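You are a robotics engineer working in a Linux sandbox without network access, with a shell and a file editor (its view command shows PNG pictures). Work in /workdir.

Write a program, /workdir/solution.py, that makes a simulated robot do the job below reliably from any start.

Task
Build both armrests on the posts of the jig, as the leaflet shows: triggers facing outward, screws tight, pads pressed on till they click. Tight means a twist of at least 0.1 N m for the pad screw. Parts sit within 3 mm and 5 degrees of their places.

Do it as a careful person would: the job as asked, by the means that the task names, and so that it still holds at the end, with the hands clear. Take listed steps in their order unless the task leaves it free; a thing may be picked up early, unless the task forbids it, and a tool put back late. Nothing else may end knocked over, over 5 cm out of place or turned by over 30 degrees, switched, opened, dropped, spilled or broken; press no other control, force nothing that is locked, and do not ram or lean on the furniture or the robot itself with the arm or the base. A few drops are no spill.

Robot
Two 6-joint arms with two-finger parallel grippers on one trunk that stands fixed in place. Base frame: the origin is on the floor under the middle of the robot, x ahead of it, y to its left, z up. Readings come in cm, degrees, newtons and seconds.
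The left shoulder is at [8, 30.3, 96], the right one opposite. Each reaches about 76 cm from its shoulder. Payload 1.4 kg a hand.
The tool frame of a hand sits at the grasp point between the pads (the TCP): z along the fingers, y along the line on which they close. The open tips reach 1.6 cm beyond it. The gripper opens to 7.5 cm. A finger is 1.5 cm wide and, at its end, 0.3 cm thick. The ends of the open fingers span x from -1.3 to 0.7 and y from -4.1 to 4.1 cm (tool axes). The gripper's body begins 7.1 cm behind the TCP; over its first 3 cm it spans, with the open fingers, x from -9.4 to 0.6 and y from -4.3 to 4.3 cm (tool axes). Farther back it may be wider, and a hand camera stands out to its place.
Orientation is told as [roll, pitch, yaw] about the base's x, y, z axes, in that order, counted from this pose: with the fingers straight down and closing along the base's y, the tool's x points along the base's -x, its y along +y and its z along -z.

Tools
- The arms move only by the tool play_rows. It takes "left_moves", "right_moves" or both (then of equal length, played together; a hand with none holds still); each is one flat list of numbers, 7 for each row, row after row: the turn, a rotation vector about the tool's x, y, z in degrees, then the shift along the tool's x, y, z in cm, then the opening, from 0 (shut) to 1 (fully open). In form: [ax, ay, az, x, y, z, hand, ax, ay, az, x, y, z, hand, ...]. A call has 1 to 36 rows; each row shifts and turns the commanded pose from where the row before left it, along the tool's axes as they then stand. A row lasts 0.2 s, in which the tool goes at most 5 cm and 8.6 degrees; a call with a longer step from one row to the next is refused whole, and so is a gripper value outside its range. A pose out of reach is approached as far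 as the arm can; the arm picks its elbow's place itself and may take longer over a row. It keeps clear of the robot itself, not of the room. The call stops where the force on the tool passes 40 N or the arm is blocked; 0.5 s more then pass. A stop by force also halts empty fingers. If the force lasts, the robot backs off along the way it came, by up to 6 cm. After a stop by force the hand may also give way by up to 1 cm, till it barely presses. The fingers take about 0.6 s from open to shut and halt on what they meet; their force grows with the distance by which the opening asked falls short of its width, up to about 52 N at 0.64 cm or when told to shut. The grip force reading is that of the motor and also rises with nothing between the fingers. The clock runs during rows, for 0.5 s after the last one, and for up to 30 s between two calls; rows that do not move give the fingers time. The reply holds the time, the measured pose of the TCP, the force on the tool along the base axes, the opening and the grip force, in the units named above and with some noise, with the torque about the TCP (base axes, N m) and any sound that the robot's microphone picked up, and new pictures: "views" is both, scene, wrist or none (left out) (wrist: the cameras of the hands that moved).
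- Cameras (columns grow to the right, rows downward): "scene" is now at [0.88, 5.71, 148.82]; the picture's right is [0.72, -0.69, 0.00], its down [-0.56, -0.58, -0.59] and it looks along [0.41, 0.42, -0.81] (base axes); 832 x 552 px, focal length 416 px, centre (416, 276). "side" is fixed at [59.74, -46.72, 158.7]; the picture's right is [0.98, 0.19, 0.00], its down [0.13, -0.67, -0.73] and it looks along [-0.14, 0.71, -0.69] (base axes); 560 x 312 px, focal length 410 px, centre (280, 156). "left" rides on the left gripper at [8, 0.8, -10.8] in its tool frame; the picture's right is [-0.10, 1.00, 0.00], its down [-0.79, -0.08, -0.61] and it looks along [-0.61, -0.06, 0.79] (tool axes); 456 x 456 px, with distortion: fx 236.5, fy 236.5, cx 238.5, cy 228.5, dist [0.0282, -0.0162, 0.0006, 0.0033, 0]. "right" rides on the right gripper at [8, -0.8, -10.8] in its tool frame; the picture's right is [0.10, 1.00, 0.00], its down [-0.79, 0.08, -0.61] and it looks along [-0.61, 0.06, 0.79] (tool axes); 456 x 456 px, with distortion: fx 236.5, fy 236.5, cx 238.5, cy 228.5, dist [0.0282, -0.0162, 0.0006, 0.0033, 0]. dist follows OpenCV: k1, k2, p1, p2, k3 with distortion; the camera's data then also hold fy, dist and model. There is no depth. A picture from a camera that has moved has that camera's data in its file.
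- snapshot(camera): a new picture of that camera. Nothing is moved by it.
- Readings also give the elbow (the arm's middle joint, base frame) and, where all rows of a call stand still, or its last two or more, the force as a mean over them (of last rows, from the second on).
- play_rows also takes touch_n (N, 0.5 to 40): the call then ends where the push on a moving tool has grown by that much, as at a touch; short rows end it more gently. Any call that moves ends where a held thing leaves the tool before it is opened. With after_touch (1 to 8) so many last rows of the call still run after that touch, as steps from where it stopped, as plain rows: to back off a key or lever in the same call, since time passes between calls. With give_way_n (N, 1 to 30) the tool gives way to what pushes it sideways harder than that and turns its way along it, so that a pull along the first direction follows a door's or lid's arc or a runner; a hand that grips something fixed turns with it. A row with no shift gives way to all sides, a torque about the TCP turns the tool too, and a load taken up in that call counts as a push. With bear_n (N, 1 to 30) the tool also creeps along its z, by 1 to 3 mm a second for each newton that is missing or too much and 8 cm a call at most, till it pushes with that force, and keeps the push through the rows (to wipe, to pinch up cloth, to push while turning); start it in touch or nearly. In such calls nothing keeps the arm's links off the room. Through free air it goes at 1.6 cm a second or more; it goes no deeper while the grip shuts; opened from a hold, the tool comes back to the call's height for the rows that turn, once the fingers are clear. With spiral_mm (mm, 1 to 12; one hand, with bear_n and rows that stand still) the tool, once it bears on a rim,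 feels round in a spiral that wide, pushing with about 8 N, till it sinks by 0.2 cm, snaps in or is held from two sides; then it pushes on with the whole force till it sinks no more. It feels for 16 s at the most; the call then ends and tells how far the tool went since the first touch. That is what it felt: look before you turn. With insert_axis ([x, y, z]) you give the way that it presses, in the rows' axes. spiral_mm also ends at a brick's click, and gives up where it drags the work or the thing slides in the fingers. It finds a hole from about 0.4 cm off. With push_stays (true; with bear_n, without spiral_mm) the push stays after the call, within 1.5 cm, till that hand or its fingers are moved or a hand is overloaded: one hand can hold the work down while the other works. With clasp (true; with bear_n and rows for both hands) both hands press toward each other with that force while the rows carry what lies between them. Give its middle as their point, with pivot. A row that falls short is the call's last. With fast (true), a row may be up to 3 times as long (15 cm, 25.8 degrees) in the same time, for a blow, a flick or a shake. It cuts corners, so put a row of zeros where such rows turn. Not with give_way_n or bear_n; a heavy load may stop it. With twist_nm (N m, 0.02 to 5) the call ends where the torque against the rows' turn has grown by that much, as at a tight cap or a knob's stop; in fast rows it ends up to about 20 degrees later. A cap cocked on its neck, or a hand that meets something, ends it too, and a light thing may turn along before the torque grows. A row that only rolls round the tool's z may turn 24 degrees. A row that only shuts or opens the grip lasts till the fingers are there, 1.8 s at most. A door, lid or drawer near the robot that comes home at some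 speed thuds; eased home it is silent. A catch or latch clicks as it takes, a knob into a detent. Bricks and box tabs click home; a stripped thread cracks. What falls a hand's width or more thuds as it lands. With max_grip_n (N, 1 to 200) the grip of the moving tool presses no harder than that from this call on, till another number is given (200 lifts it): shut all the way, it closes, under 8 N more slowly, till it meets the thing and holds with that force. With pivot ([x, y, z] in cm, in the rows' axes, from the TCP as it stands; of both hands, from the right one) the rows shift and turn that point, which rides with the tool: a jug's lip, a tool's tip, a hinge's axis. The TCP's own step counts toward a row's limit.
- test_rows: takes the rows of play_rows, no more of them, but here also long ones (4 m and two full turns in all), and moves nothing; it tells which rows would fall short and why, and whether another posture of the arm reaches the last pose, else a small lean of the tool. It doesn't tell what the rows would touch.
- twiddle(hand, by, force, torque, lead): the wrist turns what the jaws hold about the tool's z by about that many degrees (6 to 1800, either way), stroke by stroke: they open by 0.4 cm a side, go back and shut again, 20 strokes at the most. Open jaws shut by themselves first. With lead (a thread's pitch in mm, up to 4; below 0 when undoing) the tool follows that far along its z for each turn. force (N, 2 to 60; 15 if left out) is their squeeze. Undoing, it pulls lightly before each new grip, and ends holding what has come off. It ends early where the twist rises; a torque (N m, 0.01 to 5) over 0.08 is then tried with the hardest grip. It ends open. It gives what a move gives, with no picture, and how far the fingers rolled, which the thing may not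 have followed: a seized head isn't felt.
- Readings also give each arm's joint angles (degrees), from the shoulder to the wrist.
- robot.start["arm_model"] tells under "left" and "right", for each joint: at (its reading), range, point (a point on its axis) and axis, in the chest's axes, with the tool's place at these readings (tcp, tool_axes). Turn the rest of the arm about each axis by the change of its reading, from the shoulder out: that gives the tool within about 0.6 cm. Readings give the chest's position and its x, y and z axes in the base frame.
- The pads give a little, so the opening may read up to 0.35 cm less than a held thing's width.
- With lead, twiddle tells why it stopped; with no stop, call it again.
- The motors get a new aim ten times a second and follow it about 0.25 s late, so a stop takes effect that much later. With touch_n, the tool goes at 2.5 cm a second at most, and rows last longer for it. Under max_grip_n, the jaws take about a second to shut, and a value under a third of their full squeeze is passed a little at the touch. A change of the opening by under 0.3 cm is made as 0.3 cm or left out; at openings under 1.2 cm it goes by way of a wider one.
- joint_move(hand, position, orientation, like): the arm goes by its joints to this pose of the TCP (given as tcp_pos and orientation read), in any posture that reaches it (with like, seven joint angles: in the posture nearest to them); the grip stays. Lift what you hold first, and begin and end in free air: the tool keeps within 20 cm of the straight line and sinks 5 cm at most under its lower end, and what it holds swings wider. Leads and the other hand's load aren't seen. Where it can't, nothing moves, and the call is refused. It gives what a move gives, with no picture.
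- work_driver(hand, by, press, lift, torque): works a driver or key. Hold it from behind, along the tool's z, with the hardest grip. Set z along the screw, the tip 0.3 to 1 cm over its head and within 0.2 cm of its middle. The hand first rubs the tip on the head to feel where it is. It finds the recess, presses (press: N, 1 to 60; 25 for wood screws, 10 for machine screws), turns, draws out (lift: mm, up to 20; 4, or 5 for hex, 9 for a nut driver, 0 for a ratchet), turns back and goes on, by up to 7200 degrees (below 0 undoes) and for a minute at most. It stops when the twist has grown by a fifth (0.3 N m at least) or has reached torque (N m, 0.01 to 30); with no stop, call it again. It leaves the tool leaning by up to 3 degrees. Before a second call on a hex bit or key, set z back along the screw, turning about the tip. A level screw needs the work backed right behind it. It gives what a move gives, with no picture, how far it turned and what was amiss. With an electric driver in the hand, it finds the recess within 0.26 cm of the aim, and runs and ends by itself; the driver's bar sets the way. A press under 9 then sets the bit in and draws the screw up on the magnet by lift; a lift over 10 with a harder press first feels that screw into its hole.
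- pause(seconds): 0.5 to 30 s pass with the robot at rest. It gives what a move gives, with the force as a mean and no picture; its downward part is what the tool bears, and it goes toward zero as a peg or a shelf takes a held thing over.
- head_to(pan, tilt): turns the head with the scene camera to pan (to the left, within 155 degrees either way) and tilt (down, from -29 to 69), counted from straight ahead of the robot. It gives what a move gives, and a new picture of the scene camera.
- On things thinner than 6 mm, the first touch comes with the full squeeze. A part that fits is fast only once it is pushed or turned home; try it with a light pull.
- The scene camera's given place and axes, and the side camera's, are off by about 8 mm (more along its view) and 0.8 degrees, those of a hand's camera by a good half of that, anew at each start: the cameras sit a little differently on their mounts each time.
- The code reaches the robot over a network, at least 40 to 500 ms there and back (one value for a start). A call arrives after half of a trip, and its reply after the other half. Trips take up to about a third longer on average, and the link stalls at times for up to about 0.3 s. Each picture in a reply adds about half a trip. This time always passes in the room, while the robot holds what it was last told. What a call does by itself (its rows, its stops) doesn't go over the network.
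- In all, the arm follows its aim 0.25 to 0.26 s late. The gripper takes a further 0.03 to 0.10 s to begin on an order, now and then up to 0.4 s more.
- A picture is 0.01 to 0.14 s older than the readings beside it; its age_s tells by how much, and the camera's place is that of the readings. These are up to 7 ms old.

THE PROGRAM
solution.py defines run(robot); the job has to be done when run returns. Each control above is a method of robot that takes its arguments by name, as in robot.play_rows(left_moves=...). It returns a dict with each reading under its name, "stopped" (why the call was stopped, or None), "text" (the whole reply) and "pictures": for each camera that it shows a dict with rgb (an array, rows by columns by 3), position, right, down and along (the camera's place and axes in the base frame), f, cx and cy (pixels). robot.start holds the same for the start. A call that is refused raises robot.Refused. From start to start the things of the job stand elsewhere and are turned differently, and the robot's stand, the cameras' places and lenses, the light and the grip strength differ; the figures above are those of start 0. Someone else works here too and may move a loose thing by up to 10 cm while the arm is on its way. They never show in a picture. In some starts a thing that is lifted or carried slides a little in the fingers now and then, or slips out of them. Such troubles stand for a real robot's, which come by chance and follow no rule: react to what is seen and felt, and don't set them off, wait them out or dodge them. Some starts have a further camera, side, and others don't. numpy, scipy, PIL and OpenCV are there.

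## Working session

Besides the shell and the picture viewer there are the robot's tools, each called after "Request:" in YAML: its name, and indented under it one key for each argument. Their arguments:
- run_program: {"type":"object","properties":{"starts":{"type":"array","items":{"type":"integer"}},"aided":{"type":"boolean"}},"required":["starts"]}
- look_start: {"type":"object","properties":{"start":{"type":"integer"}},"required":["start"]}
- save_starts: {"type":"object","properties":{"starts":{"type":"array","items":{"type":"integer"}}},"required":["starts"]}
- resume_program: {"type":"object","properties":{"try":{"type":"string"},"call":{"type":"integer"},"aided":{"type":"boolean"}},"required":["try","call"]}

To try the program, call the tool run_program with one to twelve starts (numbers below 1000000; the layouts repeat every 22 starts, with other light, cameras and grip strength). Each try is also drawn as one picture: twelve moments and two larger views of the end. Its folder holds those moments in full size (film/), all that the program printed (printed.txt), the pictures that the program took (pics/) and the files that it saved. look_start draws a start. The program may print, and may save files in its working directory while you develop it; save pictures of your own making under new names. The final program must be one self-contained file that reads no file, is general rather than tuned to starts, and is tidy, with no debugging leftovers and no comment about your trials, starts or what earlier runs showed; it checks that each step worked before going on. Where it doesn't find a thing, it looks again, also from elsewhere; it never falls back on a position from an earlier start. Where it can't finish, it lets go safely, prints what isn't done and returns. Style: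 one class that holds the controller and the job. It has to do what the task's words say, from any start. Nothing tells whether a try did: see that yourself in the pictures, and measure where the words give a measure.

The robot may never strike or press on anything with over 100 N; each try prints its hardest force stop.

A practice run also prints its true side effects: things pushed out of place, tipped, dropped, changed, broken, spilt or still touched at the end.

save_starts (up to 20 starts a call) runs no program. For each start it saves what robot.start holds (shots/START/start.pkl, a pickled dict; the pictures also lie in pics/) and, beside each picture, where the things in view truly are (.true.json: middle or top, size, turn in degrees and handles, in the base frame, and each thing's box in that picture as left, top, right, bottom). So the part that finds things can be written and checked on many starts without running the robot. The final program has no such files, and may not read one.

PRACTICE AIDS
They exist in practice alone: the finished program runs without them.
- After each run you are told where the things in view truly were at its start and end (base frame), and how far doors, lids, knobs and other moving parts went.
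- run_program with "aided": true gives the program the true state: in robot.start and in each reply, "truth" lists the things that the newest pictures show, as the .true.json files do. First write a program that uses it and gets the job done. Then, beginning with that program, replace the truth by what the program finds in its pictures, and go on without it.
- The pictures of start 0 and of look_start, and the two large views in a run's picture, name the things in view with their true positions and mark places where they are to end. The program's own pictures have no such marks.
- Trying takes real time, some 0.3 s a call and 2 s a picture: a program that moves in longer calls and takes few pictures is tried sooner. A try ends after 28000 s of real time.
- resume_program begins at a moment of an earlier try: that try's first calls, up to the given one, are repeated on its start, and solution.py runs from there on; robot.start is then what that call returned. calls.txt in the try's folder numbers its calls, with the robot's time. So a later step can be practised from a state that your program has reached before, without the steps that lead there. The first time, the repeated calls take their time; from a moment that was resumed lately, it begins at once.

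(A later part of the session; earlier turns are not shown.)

```bash
cd /workdir; cat src/f_job.py
```

```text
    # ------------------------------------------------------------ handling parts

    def find(self, kind):
        """A loose part of this kind, and the close view in which it has just been seen."""
        for _ in range(6):
            if not any(thing.sure for thing in self.loose(kind)):
                self.survey()
                self.locate(kind, 1)
            known = [thing for thing in self.loose(kind) if thing.sure]
            if not known:
                break
            view, thing = self.look_at(min(known, key=lambda thing: thing.tries))
            if thing:
                return view, thing
        raise Trouble('no %s was found' % kind)

    def pick(self, arm, thing, grasp):
        kind = thing.kind
        self.park(self.other(arm))
        above = inverse(arm, shift(z=3.5) @ thing.pose @ grasp.approach)
        arm.opening = next((opening for opening in (7.5, 6, 4.5, 3) if opening > grasp.opening
                            and self.clearance(arm, above, opening) > 1), grasp.opening)
        view = self.go_and_look(arm, above)
        others = [t for t in self.things if t is not thing]
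        options, least = [], (0.5 if kind in SHINY else 0.65) - 0.15 * has_fallen(thing)
        for pose in [thing.pose] + [pose for _, pose in detect(view, kind, others, thing.pose[:3, 3], 1.5, int(kind in SHINY), RESTS[kind])]:
            part = resting(kind, shift(*(pose - thing.pose)[:2, 3]) @ thing.pose, 0.5, 3)
            view.hand.step = np.zeros(6)
            seen, share = fit([(view, part)], others + [part], (4, 3, 2, 2), 5)[0]
            options.append((share if seen > 5 else least, world(part), view.hand.step))
        share, pose, view.hand.step = max(options, key=first)
        self.note('pre-grasp', np.array([o[0] for o in options]), pose[:3,3]-thing.pose[:3,3], view.hand.step, pictures=[(view, [body(kind, pose)])])
        if share < least:
            self.forget(thing)
            raise Trouble('the %s is no longer where it was' % kind)
        thing.pose = pose
        self.trust(arm, view.hand)
        goal = thing.pose @ grasp.approach
        wider = [grasp.opening + extra for extra in ((0.8,) if kind in SHINY else (2.8, 1.6, 0.8))]
        room = partial(self.clearance, arm, inverse(arm, goal), ignore=[thing], table=False, partner=False, sweep=3.5)
        self.jaws(arm, next((opening for opening in np.minimum(wider, FULL_OPENING) if room(opening) > 0.8), grasp.opening))
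        self.line(arm, shift(z=0.6) @ goal)
        self.settle(arm, goal, FINGERTIPS, -0.12, 0.12, 0.08)
        miss = to_step(inv(self.tool(arm)) @ goal)
        self.jaws(arm, 0, grasp.squeeze or PARTS[kind].squeeze)
        arm.held, arm.grip, arm.grip_width = thing, from_step(miss * [1, 0, 1, 0, 1, 0]) @ inv(grasp.pose), grasp.width
        arm.first_grip, thing.seat = arm.grip, None
        self.note('gripped', miss, arm.width, self.reply[arm.name + '_grasp_force'])
        self.line(arm, shift(z=3.5) @ goal, learn=0)
        if grasp.twists:
            arm.grip_width = max(arm.width, 0.7 if kind == 'screw' else grasp.width - 0.25)
        self.check_grip(arm)

    def check_grip(self, arm):
        if arm.width < 0.25:
            self.lose(arm)
        if abs(arm.width - arm.grip_width + 0.1) > 0.4:
            raise Trouble('the %s is not in the fingers as it should be' % arm.held.kind)

    def release(self, arm, way):
        """Open the fingers a little and draw the hand back."""
        room, arm.held = 0.5 if arm.held.kind == 'screw' else 0.9, None
        self.jaws(arm, arm.width + room)
        self.line(arm, shift(*way) @ self.tool(arm), learn=0, hold=2)

    def put_down(self, arm, pose):
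        goal = pose @ inv(arm.grip)
        goal = shift(z=max(0, TABLE + 0.06 - apply(goal, FINGER[:, :3])[:, 2].min())) @ goal
        self.travel(arm, shift(z=3) @ goal)
        self.line(arm, shift(z=0.4) @ goal)
        self.settle(arm, goal, FINGERTIPS, 0.1, 0.5, 0.2)
        height = apply(self.tool(arm), FINGERTIPS)[2] - apply(goal, FINGERTIPS)[2]
        self.probe(arm, FINGERTIPS, height + 0.1, height - 0.2)
        arm.held.pose, arm.held.distance = pose, np.inf
        overhung = arm.held.kind == 'column' and pose[2, 2] > 0.7 and goal[2, 3] < TABLE + 6
        self.release(arm, -4.5 * unit(goal[:3, 2] * [1, 1, 0]) + [0, 0, 0.5] if overhung else [0, 0, 3.5])

    def rake(self, thing):
        """Push a part into the open with shut fingers."""
        arm, tool, way, outcome = self.choose_stroke(thing)
        self.note('RAKE', thing.kind, arm.name, apply(tool, FINGER_ENDS), way, inverse(arm, tool), outcome[:2, 3], yaw_of(outcome))
        self.park(self.other(arm))
        self.jaws(arm, 0, 20)
        self.travel(arm, shift(z=3) @ tool)
        self.line(arm, shift(z=0.6) @ tool)
        self.settle(arm, tool, FINGER_ENDS, -0.1, 0.1, 0.12, 5)
        if thing.kind in FOOTPRINTS:
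            self.line(arm, shift(*way) @ tool, step=0.4, learn=0)
        else:
            for share in (0, 1):
                self.line(arm, shift(*share * way - [0, 0, 0.4]) @ tool, step=0.4, learn=0, push=(FINGER_ENDS, [0, 0, -1.5]))
        self.note('raked', apply(self.tool(arm), FINGER_ENDS))
        self.line(arm, shift(*way + [0, 0, 3]) @ tool, learn=0)
        thing.pose, thing.distance = outcome, np.inf
        self.look_at(thing)

    def set_aside(self, arm):
        """Put what the hand holds back on the table: level if it can be, or else with the hand turned as it was at the pick."""
        stages, spheres = self.staging_poses(arm.held), box_beads(BOXES[arm.held.kind])
        slid = to_step(arm.grip @ inv(arm.first_grip)) * [1, 0, 1, 0, 1, 0]
        arm.grip = from_step(slid * (arm.held.kind not in SHINY)) @ arm.first_grip
        if not np.isfinite(self.put_costs(arm, arm.held, stages, [grasp(inv(arm.grip), arm.width)], 3.2).min()):
            now, then = (place_beads(stages[0] @ inv(arm.first_grip) @ grip, spheres)[:, 2].min() for grip in (arm.grip, arm.first_grip))
            stages, arm.grip = shift(z=max(then - now, 0)) @ stages, arm.first_grip
        self.put_down(arm, stages[self.best_pose(arm, shift(z=0.3) @ stages, 3.2)])

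    def tip_out(self, arm, end, away):
        """Tilt the held plate over a free spot, clear of a place, so that what lies in it slides off one end."""
        stages = self.staging_poses(arm.held)
        stages = stages[norm(stages[:, :2, 3] - away[:2]) > 10]
        options, boxes = [], self.obstacles([arm.held])
        for side, low in itertools.product((1, -1), repeat=2):
            corner = shift(2 * side, 7 * low)
            tilts = np.array([shift(z=0.7) @ shift(x=2 * side) @ rot(X, -low * angle) @ rot(Y, side * min(angle, 18)) @ inv(corner)
                              for angle in range(0, 61, 10)])
            poses = stages[:, None] @ tilts
            costs = self.put_costs(arm, arm.held, poses.reshape(-1, 4, 4), [grasp(inv(arm.grip), arm.width)], 1).reshape(len(stages), -1)
            room = box_gap(np.c_[apply(stages, [0, 3 * low, 0.5]), np.zeros(len(stages))][:, None], *boxes)
            for path, cost in zip(poses, costs.max(1) + (low != end) + 0.2 * np.maximum(9 - room, 0) + self.random.uniform(0, 0.6, len(stages))):
                options.append((cost, path @ inv(arm.grip)))
        for cost, path in sorted(options, key=first)[:40]:
            if np.isfinite(cost) and self.clearance(arm, inverse(arm, path), partner=False).min() > 0.4:
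                self.travel(arm, shift(z=2.5) @ path[0])
                self.drive(arm, inverse(arm, path).repeat(2, 0), learn=0)
                self.play(arm, [arm.aim + (-1) ** k * np.array([0, 0, 0, 1.5, 1.5, 4]) for k in range(8)] + [arm.aim], hold=3)
                self.note('tipped', cost, arm.held.pose[:3, 3])
                self.line(arm, shift(z=1) @ path[-1], learn=0)
                return
        raise Trouble('there is no room to tip the plate out')

    def post_observer(self, arm, seat):
        """Bring the other hand's camera to where it best adds to what this hand's camera tells of the held part."""
        observer, part, marks = self.other(arm), arm.held, np.array(PARTS[arm.held.kind].marks)
        observer.opening = FULL_OPENING
        hands, parts = self.robot_bodies()
        parts = [piece for piece in parts if hands[arm.name] in lineage(piece)]

        def telling(viewer, q):
            camera = body('block', forward(viewer, q) @ viewer.mount)
            blockers = [piece for piece in parts if piece.kind != 'camera' or viewer is observer]
            return information(Record(**{**vars(viewer.lens), 'camera': camera, 'robot_parts': blockers}), part, self.things)

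        def doubt(q):
            covariance = np.linalg.inv(own + telling(observer, q))
            levers = np.vstack([np.c_[np.eye(3), np.radians(np.cross(np.eye(3), mark)).T] for mark in marks])
            return np.diag(levers @ covariance @ levers.T) @ np.tile([1, 1, 0.3], len(marks))

        own = telling(arm, self.joints(arm)) + np.diag(np.array([0.3, 0.3, 0.3, 4, 4, 4]) ** -2.0)
        for near, far in ((13, 22), (20, 34)):
            options, rays = self.viewpoints(observer, apply(world(part), marks.mean(0)), near, far, clear=False)
            steep = unit(rays)[:, 2]
            good = (steep > 0.2) & (norm(options - self.joints(observer)) > 25)
            for height in (seat.part.stand, seat.part.entry + 3.5):
                good &= self.apart(observer, options, inverse(arm, self.over(arm, seat, height))) > 1.5
            merits = [doubt(q) * (1 + 6 * max(seat.part.steep - rise, 0)) for q, rise in zip(options[good][:70], steep[good])]
            for goal in options[good][np.argsort(merits)[:25 * (len(merits) > 3)].astype(int)]:
                if self.route(observer, goal, 0):
                    self.travel(observer, goal)
                    return

    def measure(self, arm):
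        """Find from both hands' cameras how the held part sits in the fingers, and where the hands are against the jig."""
        views = self.views(arm, self.other(arm))
        hand, shiny = views[0].hand, arm.held.kind in SHINY
        grip, doubt, pivot = arm.grip, GRIP_DOUBT, shift(*FINGERTIPS)
        if shiny:
            # Coils and threads are hard to make out, so each look starts afresh from how they were at the pick.
            grip = arm.first_grip
            doubt, pivot = AXIAL_GRIP_DOUBT, pivot @ rot(Y, np.degrees(np.arctan2(grip[0, 2], grip[2, 2])))
        fixed = [thing for thing in self.things if not thing.loose and thing.kind in ('jig', 'column', 'trigger', 'plate', 'holder')]
        fingers = [part for part in views[1].robot_parts if part.kind == 'finger' and part.parent is hand]

        def sight(swing, slide, wide):
            guess = pivot @ rot(Y, swing) @ inv(pivot) @ grip @ shift(z=-slide)
            held = loosened(arm.held.kind, guess, np.multiply(doubt, [wide, 1, wide, 1, wide, 1]), pivot, hand)
            bodies = [thing if thing is self.jig else loosened(thing.kind, thing.usual, SEAT_DOUBT, thing.usual @ shift(*PARTS[thing.kind].middle))
                      for thing in fixed]
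            others = bodies + [held] + [thing for thing in self.things if thing not in fixed + [arm.held]]
            for view in views:
                view.hand.step = np.zeros(6)
            fit([(views[1], item) for item in bodies], others, (4, 3), 4)
            carried = [(view, held) for view in views] + [(views[1], finger) for finger in fingers]
            search(carried + [(views[0], item) for item in bodies], others, [hand, held.parent], reach=16 if wide == 1 else 28)
            results = fit(carried + [(view, item) for view in views for item in bodies], others, (3, 3, 2, 2))
            self.note('measured', results[:4], held.parent.step, hand.step, views[1].hand.step, np.array([overall(results[4 + k::len(bodies)]) for k in range(len(bodies))]),
                      pictures=[(view, bodies + [held] + fingers) for view in views])
            return overall(results[:2]), world(held), list(map(world, bodies)), [view.hand.step for view in views]

        outcomes = [sight(0, 0, 1)]
        for swing, slide in SLIPS:
            if not shiny and max(outcomes, key=first)[0] < 0.7:
                outcomes.append(sight(swing, slide, 3))
        share, pose, poses, steps = max(outcomes, key=first)
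        if not shiny and share < 0.58:
            raise Trouble('the %s cannot be made out in the fingers' % arm.held.kind)
        for thing, found in zip(fixed, poses):
            thing.pose = found
        for view, step in zip(views, steps):
            view.hand.step = step
            self.trust(view.arm, view.hand)
        arm.grip, arm.held.pose = inv(world(hand)) @ pose, pose

    def miss(self, arm, seat):
        """Where the leading point of the held part is, counted from its place."""
        mark = PARTS[arm.held.kind].marks[0]
        return apply(inv(seat.host.pose) @ self.tool(arm) @ arm.grip, mark) - apply(seat.offset, mark)

    def over(self, arm, seat, height, aside=(0, 0)):
        """The tool pose that holds the part over its seat."""
        return seat.host.pose @ shift(*aside, height) @ seat.offset @ inv(arm.grip)

    def tip(self, arm):
        return apply(arm.grip, PARTS[arm.held.kind].marks[0])

    def hover(self, arm, seat, height, aside=(0, 0), highest=0.7, lowest=0.12, looks=4):
        """Bring the held part, by eye, to where a dip of the shoulder lands it at this height over its seat."""
        part = seat.part
        for _ in range(looks):
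            self.settle(arm, self.over(arm, seat, height, aside), self.tip(arm), lowest, highest, part.aim, 4, part.turn)
            self.measure(arm)
            self.note('hover', self.miss(arm, seat), to_step(inv(seat.host.pose @ seat.offset) @ arm.held.pose)[3:])
            if self.settle(arm, self.over(arm, seat, height, aside), self.tip(arm), lowest - 0.07, highest + 0.2, 1.25 * part.aim, 0, 1.5 * part.turn):
                return

    def approach(self, arm, seat):
        """Carry the held part to just over its seat, with the other hand's camera looking on."""
        self.travel(arm, self.over(arm, seat, seat.part.entry + 1.5))
        arm.held.seat = seat
        self.check_grip(arm)
        self.post_observer(arm, seat)
        self.measure(arm)
        self.line(arm, self.over(arm, seat, seat.part.entry + 0.7))

    def feel_about(self, arm, seat):
        """Places round a seat's middle to try in turn; every few tries the onlooking camera moves to a new spot."""
        for count, aside in enumerate(SEARCH):
            if count % 3 == 2:
                self.post_observer(arm, seat)
                self.measure(arm)
            yield aside

    def upper_hole(self, seat):
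        """How far the plate's hole lies beside a screw's seat in the column."""
        spots = apply(inv(seat.host.pose) @ seat.post.parts['plate'].pose, PARTS['plate'].marks)
        return min(spots[:, :2] - seat.offset[:2, 3], key=norm)

    def enter(self, arm, seat, release=None):
< truncated lines 249-288 >
...joint_room(inverse(arm, askew(*signs, 6, 2.5, 0, 0, 0.9))))
        for side, end in corners:
            point, axes = self.tip(arm), (seat.host.pose @ seat.offset)[:3, :3] * [side, end, 1]
            self.line(arm, askew(side, end, 6, 2.5, 0.3, 0.3, 0.9))
            self.settle(arm, askew(side, end, 6, 2.5, 0.3, 0.3), point, 0.6, 1.1, 0.08, 4, 0.6)
            for pose, force in (((6, 2.5, 0.3, 0.3), [0, 0, -3]), ((6, 2.5, 0.3, 0), [0, -3, -2.5]), ((6, 0, 0.3, 0), [0, -2.5, -3]),
                                ((6, 0, 0, 0), [-4, 0, -3]), ((0, 0, 0, 0, -0.5), [-3, 0, -5]), ((0, 0, 0, 0, -0.9), [0, 0, -6])):
                self.lean(arm, askew(side, end, *pose), point, axes @ force)
            self.lean(arm, self.tool(arm), point, [0, 0, -1], 2)
            self.measure(arm)
            self.note('pad', self.misfit(arm.held, seat))
            if (self.misfit(arm.held, seat) < [0.5, 0.55]).all():
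                return
            self.line(arm, self.over(arm, seat, seat.part.entry + 0.8), learn=0)
            self.check_grip(arm)
            self.measure(arm)
        raise Trouble('the pad does not go onto its plate')

    def press_home(self, pad):
        """Press on the middle of a pad with shut fingers, harder each time, till it clicks."""
        top, options = apply(pad.pose, [0, 0, PAD_HEIGHT]), []
        tools = np.array([pinch(*top, heading, tilt) for heading in range(-80, 81, 10) for tilt in range(0, 61, 4)])
        for arm in self.arms.values():
            for tool, cost in zip(tools, self.grasp_costs(arm, pad, tools, 0, 2.5)):
                if np.isfinite(cost):
                    q = inverse(arm, tool)
                    way = apply(tool, FINGER_ENDS) - link_poses(arm, q)[2][:3, 3]
                    force = np.r_[way[:2] / max(-way[2], norm(way[:2]) / 0.4), -1]
                    options.append((cost + 30 * abs(self.lead(arm, q, (FINGER_ENDS, force))).max(), arm, tool, force))
        if not options:
            raise Trouble('no hand reaches the top of the pad')
        cost, arm, tool, force = min(options, key=first)
        self.note('press', cost, arm.name, inverse(arm, tool), force)
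        self.park(self.other(arm))
        self.travel(arm, shift(z=2.5) @ tool)
        self.jaws(arm, 0, 20)
        self.line(arm, shift(z=-0.2) @ tool, learn=0)
        for newtons in (18, 22, 26, 30, 34, 38):
            self.bear(arm, inverse(arm, tool), FINGER_ENDS, 5)
            self.lean(arm, tool, FINGER_ENDS, newtons * force, 4, 2)
            self.note('  pressed', newtons, apply(self.tool(arm), FINGER_ENDS) - apply(tool, FINGER_ENDS), self.reply[arm.name + '_wrist_force'])
            self.lean(arm, tool, FINGER_ENDS, [0, 0, -3], 3, 0)
            if self.heard('snap'):
                break
        self.line(arm, shift(z=2.5) @ tool, learn=0)
        if not self.heard('snap'):
            raise Trouble('the pad did not click')

    def heard(self, word):
        return any(word in sound for sound in self.sounds)

    def insert(self, arm, seat, grasp):
        """Put the held part into its seat and let go of it; if it does not rest there as it should, take it again."""
        thing, self.sounds = arm.held, []
        for attempt in range(3):
            if attempt:
                thing.pose = flat(*thing.pose[:2, 3], yaw_of(thing.pose), max(thing.pose[2, 3], (seat.host.pose @ seat.offset)[2, 3] + grasp.release))
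                self.pick(arm, thing, grasp)
            if thing.kind == 'pad':
                self.seat_pad(arm, seat)
            else:
                self.enter(arm, seat, grasp.release)
            if thing.kind == 'column':
                self.slide_down(arm, seat)
            elif thing.kind == 'plate':
                self.hover(arm, seat, 0.35, highest=0.13, lowest=-0.13, looks=6)
            elif thing.kind == 'screw':
                # Fingertips that open on the plate's floor catch in it and throw the plate off.
                gap = apply(inv(seat.host.pose @ seat.offset) @ self.tool(arm), FINGER[:, :3])[:, 2].min()
                self.hoist(arm, FINGERTIPS, min(0.34 - gap, 1.05 - self.miss(arm, seat)[2]))
                self.note('hoisted', gap)
            self.note('down', self.miss(arm, seat))
            self.release(arm, [0, 0, 3.5])
            if self.seated(arm, thing, seat):
                return
        self.forget(thing)
        raise Trouble('the %s does not stay in its seat' % thing.kind)

    def check_fall(self):
        """Look whether a part that slipped over its seat has fallen into it."""
        (arm, thing), self.fallen = self.fallen, None
        self.park(self.other(arm))
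        if not self.seated(arm, thing, thing.seat, (1, 2), 0.15):
            self.forget(thing)

    def seated(self, arm, thing, seat, looks=(0, 1, 2), caution=0):
        """Whether a part is seen to rest in its seat, and so counts as mounted. In doubt, the hand's camera looks again from elsewhere."""
        part, let_go, place = seat.part, thing.pose, seat.host.pose @ seat.offset
        for look in looks:
            if look:
                options, rays = self.viewpoints(arm, top_of(thing), part.distance - 4, part.distance + 6)
                if len(options):
                    self.travel(arm, options[np.argmax(unit(rays)[:, 2] + self.random.uniform(0, 0.4, len(options)))], hold=3)
            views, results = self.views(arm, self.other(arm)), []
            for guess, roam in ((place @ shift(z=part.stand), 0), (let_go, 0), (let_go, 2)):
                results.append(self.inspect(thing, views, guess, roam))
                share, thing.pose = max(results, key=first)
                beside, over = self.misfit(thing, seat)
                self.note('INSERTED', thing.kind, share, self.misfit(thing, seat))
                if share > caution + (0.45 if thing.kind in SHINY else 0.6) and beside < part.play and over < part.stand + 0.4:
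                    found = to_step(inv(place) @ thing.pose) * [1, 1, 0, 0, 0, 1] * (thing.kind in ('trigger', 'plate'))
                    thing.pose = thing.usual = place @ from_step(found) @ shift(z=part.stand)
                    thing.loose, seat.post.parts[seat.name] = False, thing
                    return True
        return False

    def misfit(self, thing, seat):
        """How far the marks of a part lie beside their places at the most, and how far over them."""
        marks = PARTS[thing.kind].marks
        misses = apply(inv(seat.host.pose) @ thing.pose, marks) - apply(seat.offset, marks)
        return np.array([norm(misses[:, :2]).max(), misses[:, 2].max()])

    def inspect(self, thing, views, guess, roam):
        """How much of a part's outline is seen where it has come to rest on the jig, and its pose. It is sought near a guess."""
        part = loosened(thing.kind, guess, [0.3, 0.3, 0.5, 4, 4, 4], guess @ shift(*PARTS[thing.kind].middle))
        fixed = [t for t in self.things if not t.loose and t.kind in ('jig', 'column', 'trigger', 'plate') and t is not thing]
        others = [part] + [t for t in self.things if t is not thing]
        if roam:
            search([(view, part) for view in views], others, [part.parent], roam, 24)
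        results = fit([(view, item) for item in [part] + fixed for view in views], others, (5, 4, 3, 2, 2), 3).reshape(-1, len(views), 2)
        self.note('inspected', results[0], part.parent.step, np.array([overall(r) for r in results[1:]]), pictures=[(view, [part]) for view in views])
        if thing.kind == 'screw' and overall(results[1 + fixed.index(thing.seat.post.parts['plate'])]) < 0.5:
            return 0, guess
        return overall(results[0]), world(part)

    def seats(self, kind, post, hole=0):
        """The poses in which a part may go onto a post; hole tells a screw's place along the column's top."""
        height, yaws = SEATS[kind]
        if kind == 'column':
            host, offsets = self.jig, [shift(0, 7 * post.side, height) @ rot(Z, 90 * post.side)]
        else:
            host = {**post.plan, **post.parts}['plate' if kind == 'pad' else 'column']
            height -= post.driven.get(hole, 0)
            offsets = [shift(1.35 * (kind == 'trigger'), hole, height) @ rot(Z, yaw) for yaw in yaws]
        return [Record(post=post, name=hole or kind, part=PARTS[kind], host=host, offset=offset) for offset in offsets]

    def open_seats(self, kind):
        """The seats that a part of this kind may take next. Of a post's screws the far one comes first, so no hand passes over one."""
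        seats = []
        for post in self.posts:
            for name in [name for name in (holes(post) if kind == 'screw' else [kind]) if name not in post.parts][:1]:
                seats += self.seats(kind, post, name if kind == 'screw' else 0)
        return seats

    # ------------------------------------------------------------ the driver

    def draw_driver(self, screws):
        """Take the driver from its holder, with the arm and the grasp that reach all screws; each is a list of seats."""
        grasps = GRASPS['driver']

        def costs(arm):
            return self.put_costs(arm, self.driver, [self.driver.pose], grasps, 7.5)[0] + sum(
                self.put_costs(arm, self.driver, [seat.host.pose @ seat.offset for seat in seats], grasps, 2.5).min(0) for seats in screws)

        cost, arm, grasp = min(((cost, arm, grasp.pose) for arm in self.arms.values() for cost, grasp in zip(costs(arm), grasps)), key=first)
        if not np.isfinite(cost):
            raise Trouble('no grasp of the driver reaches all screws')
        self.park(self.other(arm))
        arm.opening = FULL_OPENING
        view = self.go_and_look(arm, self.driver.pose @ grasp @ shift(z=-6))
        foot = body('block', self.holder.pose, sigma=[0.6, 0.6, 0.05, 0.1, 0.1, 2])
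        pair = [body('driver', DRIVER_STOWED, foot), body('holder', np.eye(4), foot)]
        results = fit([(view, item) for item in pair], pair, (6, 4, 3, 2, 2), 10)
        self.note('driver', cost, results, foot.step, view.hand.step, pictures=[(view, pair[::-1])])
        if results[0, 1] < 0.5:
            raise Trouble('the driver is not in its holder')
        self.driver.pose, self.holder.pose = map(world, pair)
        self.holder.usual = self.holder.pose
        self.trust(arm, view.hand)
        goal = self.driver.pose @ grasp
        self.line(arm, goal)
        self.settle(arm, goal, FINGERTIPS, -0.15, 0.15, 0.08)
        self.jaws(arm, 0)
        start, arm.aim = self.tool(arm), arm.read.copy()
        arm.held, arm.grip, arm.grip_width = self.driver, inv(start) @ self.driver.pose, grasps[0].width
        self.note('gripped', to_step(inv(goal) @ start), arm.width)
        self.check_grip(arm)
        for rise in range(1, 9):
            self.line(arm, shift(z=rise) @ start, learn=0)
            self.note('  drawn', rise, to_step(inv(self.holder.pose) @ self.driver.pose), self.reply[arm.name + '_wrist_force'])
            if self.tool(arm)[2, 3] < start[2, 3] + rise - 2.5:
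                raise Trouble('the driver sticks in its holder')
        return arm

    def set_bit(self, arm, seat):
        """Put the bit into a screw's recess."""
        self.approach(arm, seat)
        for aside in self.feel_about(arm, seat):
            self.hover(arm, seat, seat.part.mouth, aside, lowest=0.2)
            height = self.miss(arm, seat)[2]
            self.probe(arm, self.tip(arm), height - seat.part.stand + 0.15, height - seat.part.entry - 0.1)
            self.measure(arm)
            miss = self.miss(arm, seat)
            self.note('bit', miss)
            if norm(miss[:2] - aside) < 0.17 and miss[2] < seat.part.mouth - 0.16:
                return
            self.hoist(arm, self.tip(arm), seat.part.entry + 0.5 - miss[2])
        raise Trouble('the bit does not find the screw')

    def run_screw(self, arm, seat):
        """Press the driver on till its clutch clicks; returns whether the screw is tight."""
        start, height = self.tool(arm), self.miss(arm, seat)[2]
        force, most, heights, twists, self.sounds = 11.0, 15.0, [], [], []
        self.bear(arm, inverse(arm, start), self.tip(arm), 6)
        for _ in range(30):
            q = inverse(arm, shift(z=max(self.miss(arm, seat)[2] - height, -1.4)) @ start)
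            while self.bear(arm, q, self.tip(arm), force)['stopped'] and force > 8:
                force = most = force - 0.75
            reply = self.call('pause', seconds=2)
            heights.append(self.miss(arm, seat)[2])
            twists.append(reply[arm.name + '_moment'][2])
            self.note('  run', force, self.miss(arm, seat), twists[-1], reply[arm.name + '_wrist_force'])
            if self.heard('click') or norm(self.miss(arm, seat)[:2]) > 0.8 or len(heights) > 8 and heights[-9] - heights[-1] < 0.04:
                break
            if len(heights) > 1 and heights[-2] - heights[-1] < 0.08:
                force = min(force + 0.75, most)
        twisted = self.heard('click') or np.mean(twists[-3:]) - np.percentile(twists, 10) > 0.22
        self.bear(arm, q, self.tip(arm), 3)
        # The twist that is left in the bit wedges it in the recess.
        centre = apply(self.tool(arm), self.tip(arm))
        unwound = shift(*centre) @ rot(Z, 8) @ shift(*-centre) @ self.tool(arm)
        self.line(arm, unwound, learn=0, push=(self.tip(arm), [0, 0, -3]))
        self.measure(arm)
        miss = self.miss(arm, seat)
        self.note('run', twisted, miss, self.reply[arm.name + '_moment'])
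        seated = norm(miss[:2]) < 0.45
        if seated:
            seat.post.driven[seat.name] = np.clip(seat.part.stand - miss[2] + seat.post.driven.get(seat.name, 0), 0, 0.75)
        for turn in (0, 5, -5, 10):
            self.line(arm, shift(z=2.5) @ shift(*centre) @ rot(Z, turn) @ shift(*-centre) @ unwound, learn=0)
            self.note('  out', self.miss(arm, seat))
            if self.miss(arm, seat)[2] > miss[2] + 1.2:
                return twisted and seated and seat.post.driven[seat.name] > 0.42
        raise Trouble('the bit sticks in the screw')

    def slide_down(self, arm, seat):
        """Let the held part slide down its guide till it stops."""
        for _ in range(12):
            height = self.miss(arm, seat)[2]
            self.line(arm, self.over(arm, seat, max(height - 1, -0.2)), step=0.3, learn=0.3 * (height > 1), push=(self.tip(arm), [0, 0, -0.5]))
            self.note('  slid', self.miss(arm, seat), self.reply[arm.name + '_wrist_force'])
            if self.miss(arm, seat)[2] > height - 0.05:
                return

    def stow_driver(self, arm):
        seat = Record(part=PARTS['driver'], host=self.holder, offset=DRIVER_STOWED)
        self.enter(arm, seat)
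        self.slide_down(arm, seat)
        self.note('stowed', self.miss(arm, seat))
        arm.held = None
        self.jaws(arm, FULL_OPENING)
        self.line(arm, self.tool(arm) @ shift(z=-6), learn=0)
        self.driver.pose = self.holder.pose @ DRIVER_STOWED
```

```bash
cd /workdir; sed -n 248,290p src/f_job.py; cat src/g_main.py
```

```text
    def enter(self, arm, seat, release=None):
        """Feel the held part into the mouth of its seat, and on to the height at which it is to be let go, if one is given."""
        part, screw = seat.part, arm.held.kind == 'screw'
        self.approach(arm, seat)
        for aside in self.feel_about(arm, seat):
            # As the wrist yields, a screw's tip skids the way that the fingers point.
            aim = aside + 0.6 * self.upper_hole(seat) - 0.11 * (inv(seat.host.pose) @ self.tool(arm))[:2, 2] if screw else aside
            self.hover(arm, seat, part.mouth, aim, 0.7 + part.entry - part.mouth, 0.12 + part.entry - part.mouth)
            height = self.miss(arm, seat)[2]
            self.probe(arm, self.tip(arm), height - part.mouth + 0.33, height - part.entry - 0.1)
            self.note('probed', self.miss(arm, seat), np.array(aim, float))
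            if self.sink(arm, seat, release):
                return
            for radius in part.rubs:
                self.measure(arm)
                centre = aside + self.upper_hole(seat) if screw and self.miss(arm, seat)[2] > part.entry - 0.12 else aside
                before = self.miss(arm, seat)
                self.scrub(arm, self.tip(arm), apply(self.over(arm, seat, 0, centre), self.tip(arm)), radius)
                self.note('rubbed', before, np.array(centre, float), self.miss(arm, seat))
                if self.sink(arm, seat, release):
                    return
            self.hoist(arm, self.tip(arm), part.entry + 0.45 - self.miss(arm, seat)[2])
        raise Trouble('the %s does not go in' % arm.held.kind)

    def sink(self, arm, seat, release):
        """Whether the held part is in the mouth of its seat and goes on to the height of its release."""
        height = self.miss(arm, seat)[2]
        if height > seat.part.mouth - 0.16:
            return False
        if release and height > release + 0.1:
            self.probe(arm, self.tip(arm), height - release, 0)
        return not release or self.miss(arm, seat)[2] < min(release + 0.25, seat.part.mouth - 0.22)

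    def seat_pad(self, arm, seat):
        """Hook the pad's pocket over one corner of the plate, draw it against the plate's end and side, and level it."""
        def askew(side, end, roll, pitch, across, along, height=0):
            return (seat.host.pose @ seat.offset @ shift(-1.9 * side, 7 * end, 1.1 + height) @ rot(Y, side * roll) @ rot(X, -end * pitch)
                    @ shift(side * (1.9 + across), end * (along - 7)) @ inv(arm.grip))

        self.approach(arm, seat)
        corners = sorted(itertools.product((1, -1), repeat=2), key=lambda signs: -joint_room(inverse(arm, askew(*signs, 6, 2.5, 0, 0, 0.9))))
        for side, end in corners:
            point, axes = self.tip(arm), (seat.host.pose @ seat.offset)[:3, :3] * [side, end, 1]

    # ------------------------------------------------------------ the job

    def lacking(self, kind):
        """How many parts of a kind are still to be mounted."""
        return PARTS[kind].count - sum(part.kind == kind for post in self.posts for part in post.parts.values())

    def take_inventory(self):
        """Find all loose parts; a screw may also lie in a plate."""
        self.survey()
        for kind in ('column', 'pad', 'plate', 'trigger', 'spring'):
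            self.locate(kind, self.lacking(kind))
        if not self.locate('screw', self.lacking('screw'), sweep=False):
            riders = 0
            for plate in self.loose('plate'):
                view, plate = self.look_at(plate)
                riders += bool(plate and self.rider(view, plate))
            if not self.locate('screw', self.lacking('screw') - riders):
                self.survey()
                if not self.locate('screw', self.lacking('screw') - riders, sweep=False):
                    self.doubtful = self.loose('plate')
        self.things = [thing for thing in self.things if thing.sure or not thing.loose]
        self.counted = True

    def rider(self, view, plate):
        """The end of a plate near which a screw lies in it, or 0."""
        short = sum(thing.sure for thing in self.loose('screw')) < self.lacking('screw')
        strength, place = clutter(view, plate, [thing for thing in self.things if thing is not plate])
        self.note('clutter', strength, place, short, pictures=[(view, [plate])])
        likely = strength > 0.14 or plate in self.doubtful if short else strength > 0.22 and plate.tries < 3
        return np.copysign(1, place) if likely and plate.tries < 5 else 0

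    def gather(self, step):
        """Bring one of those parts of later steps into the open that the growing armrests would put out of reach; returns whether there was one."""
        for thing in [thing for thing in self.things if thing.loose and thing.sure and thing.tries < 5]:
            before = STEPS[:STEPS.index(thing.kind)]
            if step in before and norm(thing.pose[:2, 3] - self.jig.pose[:2, 3]) < 28:
                present = self.things
                self.things = [other for other in present if not (other.loose and other.kind in before)] + [
                    part for post in self.posts for kind, part in post.plan.items() if kind in before]
                later = self.ease_of_pick(thing)
                self.things = present
                if later > 1.3 and later >= self.ease_of_pick(thing) + 0.3:
                    self.note('GATHER', thing.kind, thing.pose[:2, 3], later)
                    self.carry(*self.look_at(thing), False)
                    return True
        return False

    def carry(self, view, thing, direct=True):
        """Take a part that a view has just shown one move nearer to its seat."""
        if thing is None:
            raise Trouble('a part is no longer where it was')
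        thing.tries += 1
        end = self.rider(view, thing) if thing.kind == 'plate' and direct else 0
        move = self.choose_move(thing, self.open_seats(thing.kind), direct and not end)
        if move is None:
            self.rake(thing)
            return
        self.note('MOVE', thing.kind, thing.pose[:2, 3], move.arm.name, move.cost, move.seat and (move.seat.post.side, move.seat.name), bool(move.grasp.twists), inverse(move.arm, thing.pose @ move.grasp.approach), inverse(move.arm, move.target @ move.grasp.pose))
        self.pick(move.arm, thing, move.grasp)
        if move.seat:
            self.insert(move.arm, move.seat, move.grasp)
            return
        if end:
            self.doubtful = [plate for plate in self.doubtful if plate is not thing]
            self.tip_out(move.arm, end, move.target[:3, 3])
        self.put_down(move.arm, move.target)
        if end:
            self.survey()
            self.locate('screw', self.lacking('screw'), sweep=False)

    def free_hands(self):
        """Draw the hands back from whatever they are near, and put away what they hold."""
        for arm in self.arms.values():
            for _ in range(5):
                if self.clearance(arm, self.joints(arm), partner=False) < 1:
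                    higher = inverse(arm, shift(z=2) @ self.tool(arm))
                    self.drive(arm, [higher if joint_room(higher) > 0 else self.joints(arm) - [0, 2, 0, 0, 0, 0]], learn=0)
        for arm in self.arms.values():
            if arm.held and arm.width < 0.25:
                self.lose(arm)
            elif arm.held is self.driver is not None:
                self.stow_driver(arm)
            elif arm.held:
                self.park(self.other(arm))
                self.set_aside(arm)

    def mount(self, kind):
        for post in self.posts:
            for part in post.parts.values():
                part.pose = part.usual
        if not self.gather(kind):
            self.carry(*self.find(kind))

    def press_pad(self, post):
        self.press_home(post.parts['pad'])
        post.tight.add('pad')

    def tighten(self):
        """Drive home all screws that are not yet tight."""
        screws = [(post, hole) for post in self.posts for hole in holes(post) if hole not in post.tight]
        arm = self.draw_driver([self.seats('bit', *screw) for screw in screws])
        for post, hole in screws:
            for _ in range(3):
                seats = self.seats('bit', post, hole)
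                seat = seats[self.best_pose(arm, [seat.host.pose @ seat.offset for seat in seats], seats[0].part.entry + 1.5)]
                self.set_bit(arm, seat)
                if self.run_screw(arm, seat):
                    post.tight.add(hole)
                    self.note('TIGHT', post.side, hole)
                    break
            else:
                raise Trouble('a screw does not come tight')
        self.stow_driver(arm)

    def to_do(self):
        """What is left of the job, in the leaflet's order: for each step its name and the action that takes it further."""
        if not self.posts:
            return [('find the jig and build the armrests', self.set_up)]
        steps = [('see where a part has fallen', self.check_fall)] * bool(self.fallen)
        steps += [('find the parts', self.take_inventory)] * (not self.counted)
        for kind in STEPS:
            if kind == 'pad':
                steps += [('tighten the screws', self.tighten)] * any(set(holes(post)) - post.tight for post in self.posts)
                steps += [('press a pad home', partial(self.press_pad, post)) for post in self.posts if 'pad' in set(post.parts) - post.tight]
            if self.open_seats(kind):
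                steps.append(('mount a %s' % kind, partial(self.mount, kind)))
        return steps + [('take the hands clear', partial(self.park, *self.arms.values()))] * any(map(self.astir, self.arms.values()))

    def progress(self):
        return sum(len(post.parts) + len(post.tight) for post in self.posts)

    def build(self):
        """Work through the steps; after a setback, tidy up, look at the bench anew and go on."""
        best, idle, upset = 0, 0, False
        while self.to_do() and idle < 24 and self.setbacks < 9:
            name, action = self.to_do()[0]
            try:
                if upset and self.posts:
                    self.free_hands()
                upset = False
                action()
            except (Trouble, self.robot.Refused) as trouble:
                print('Setback while trying to %s: %s' % (name, trouble))
                self.note('TROUBLE', trouble)
                self.setbacks, self.counted, upset = self.setbacks + 1, False, True
            self.checkpoint('%04d' % self.n)
            idle += 1
            if self.progress() > best:
                best, idle, self.setbacks = self.progress(), 0, 0

    def run(self):
        try:
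            self.build()
        finally:
            left = [name for name, _ in self.to_do()]
            if left:
                self.let_go()
            print('Not done: %s.' % '; '.join(left) if left else 'Both armrests are built.')

    def let_go(self):
        """Put away what the hands hold and take them clear; failing that, open them where they are."""
        for _ in range(2):
            try:
                self.free_hands()
                self.park(*self.arms.values())
                return
            except (Trouble, self.robot.Refused) as trouble:
                print('Setback while letting go: %s' % trouble)
```

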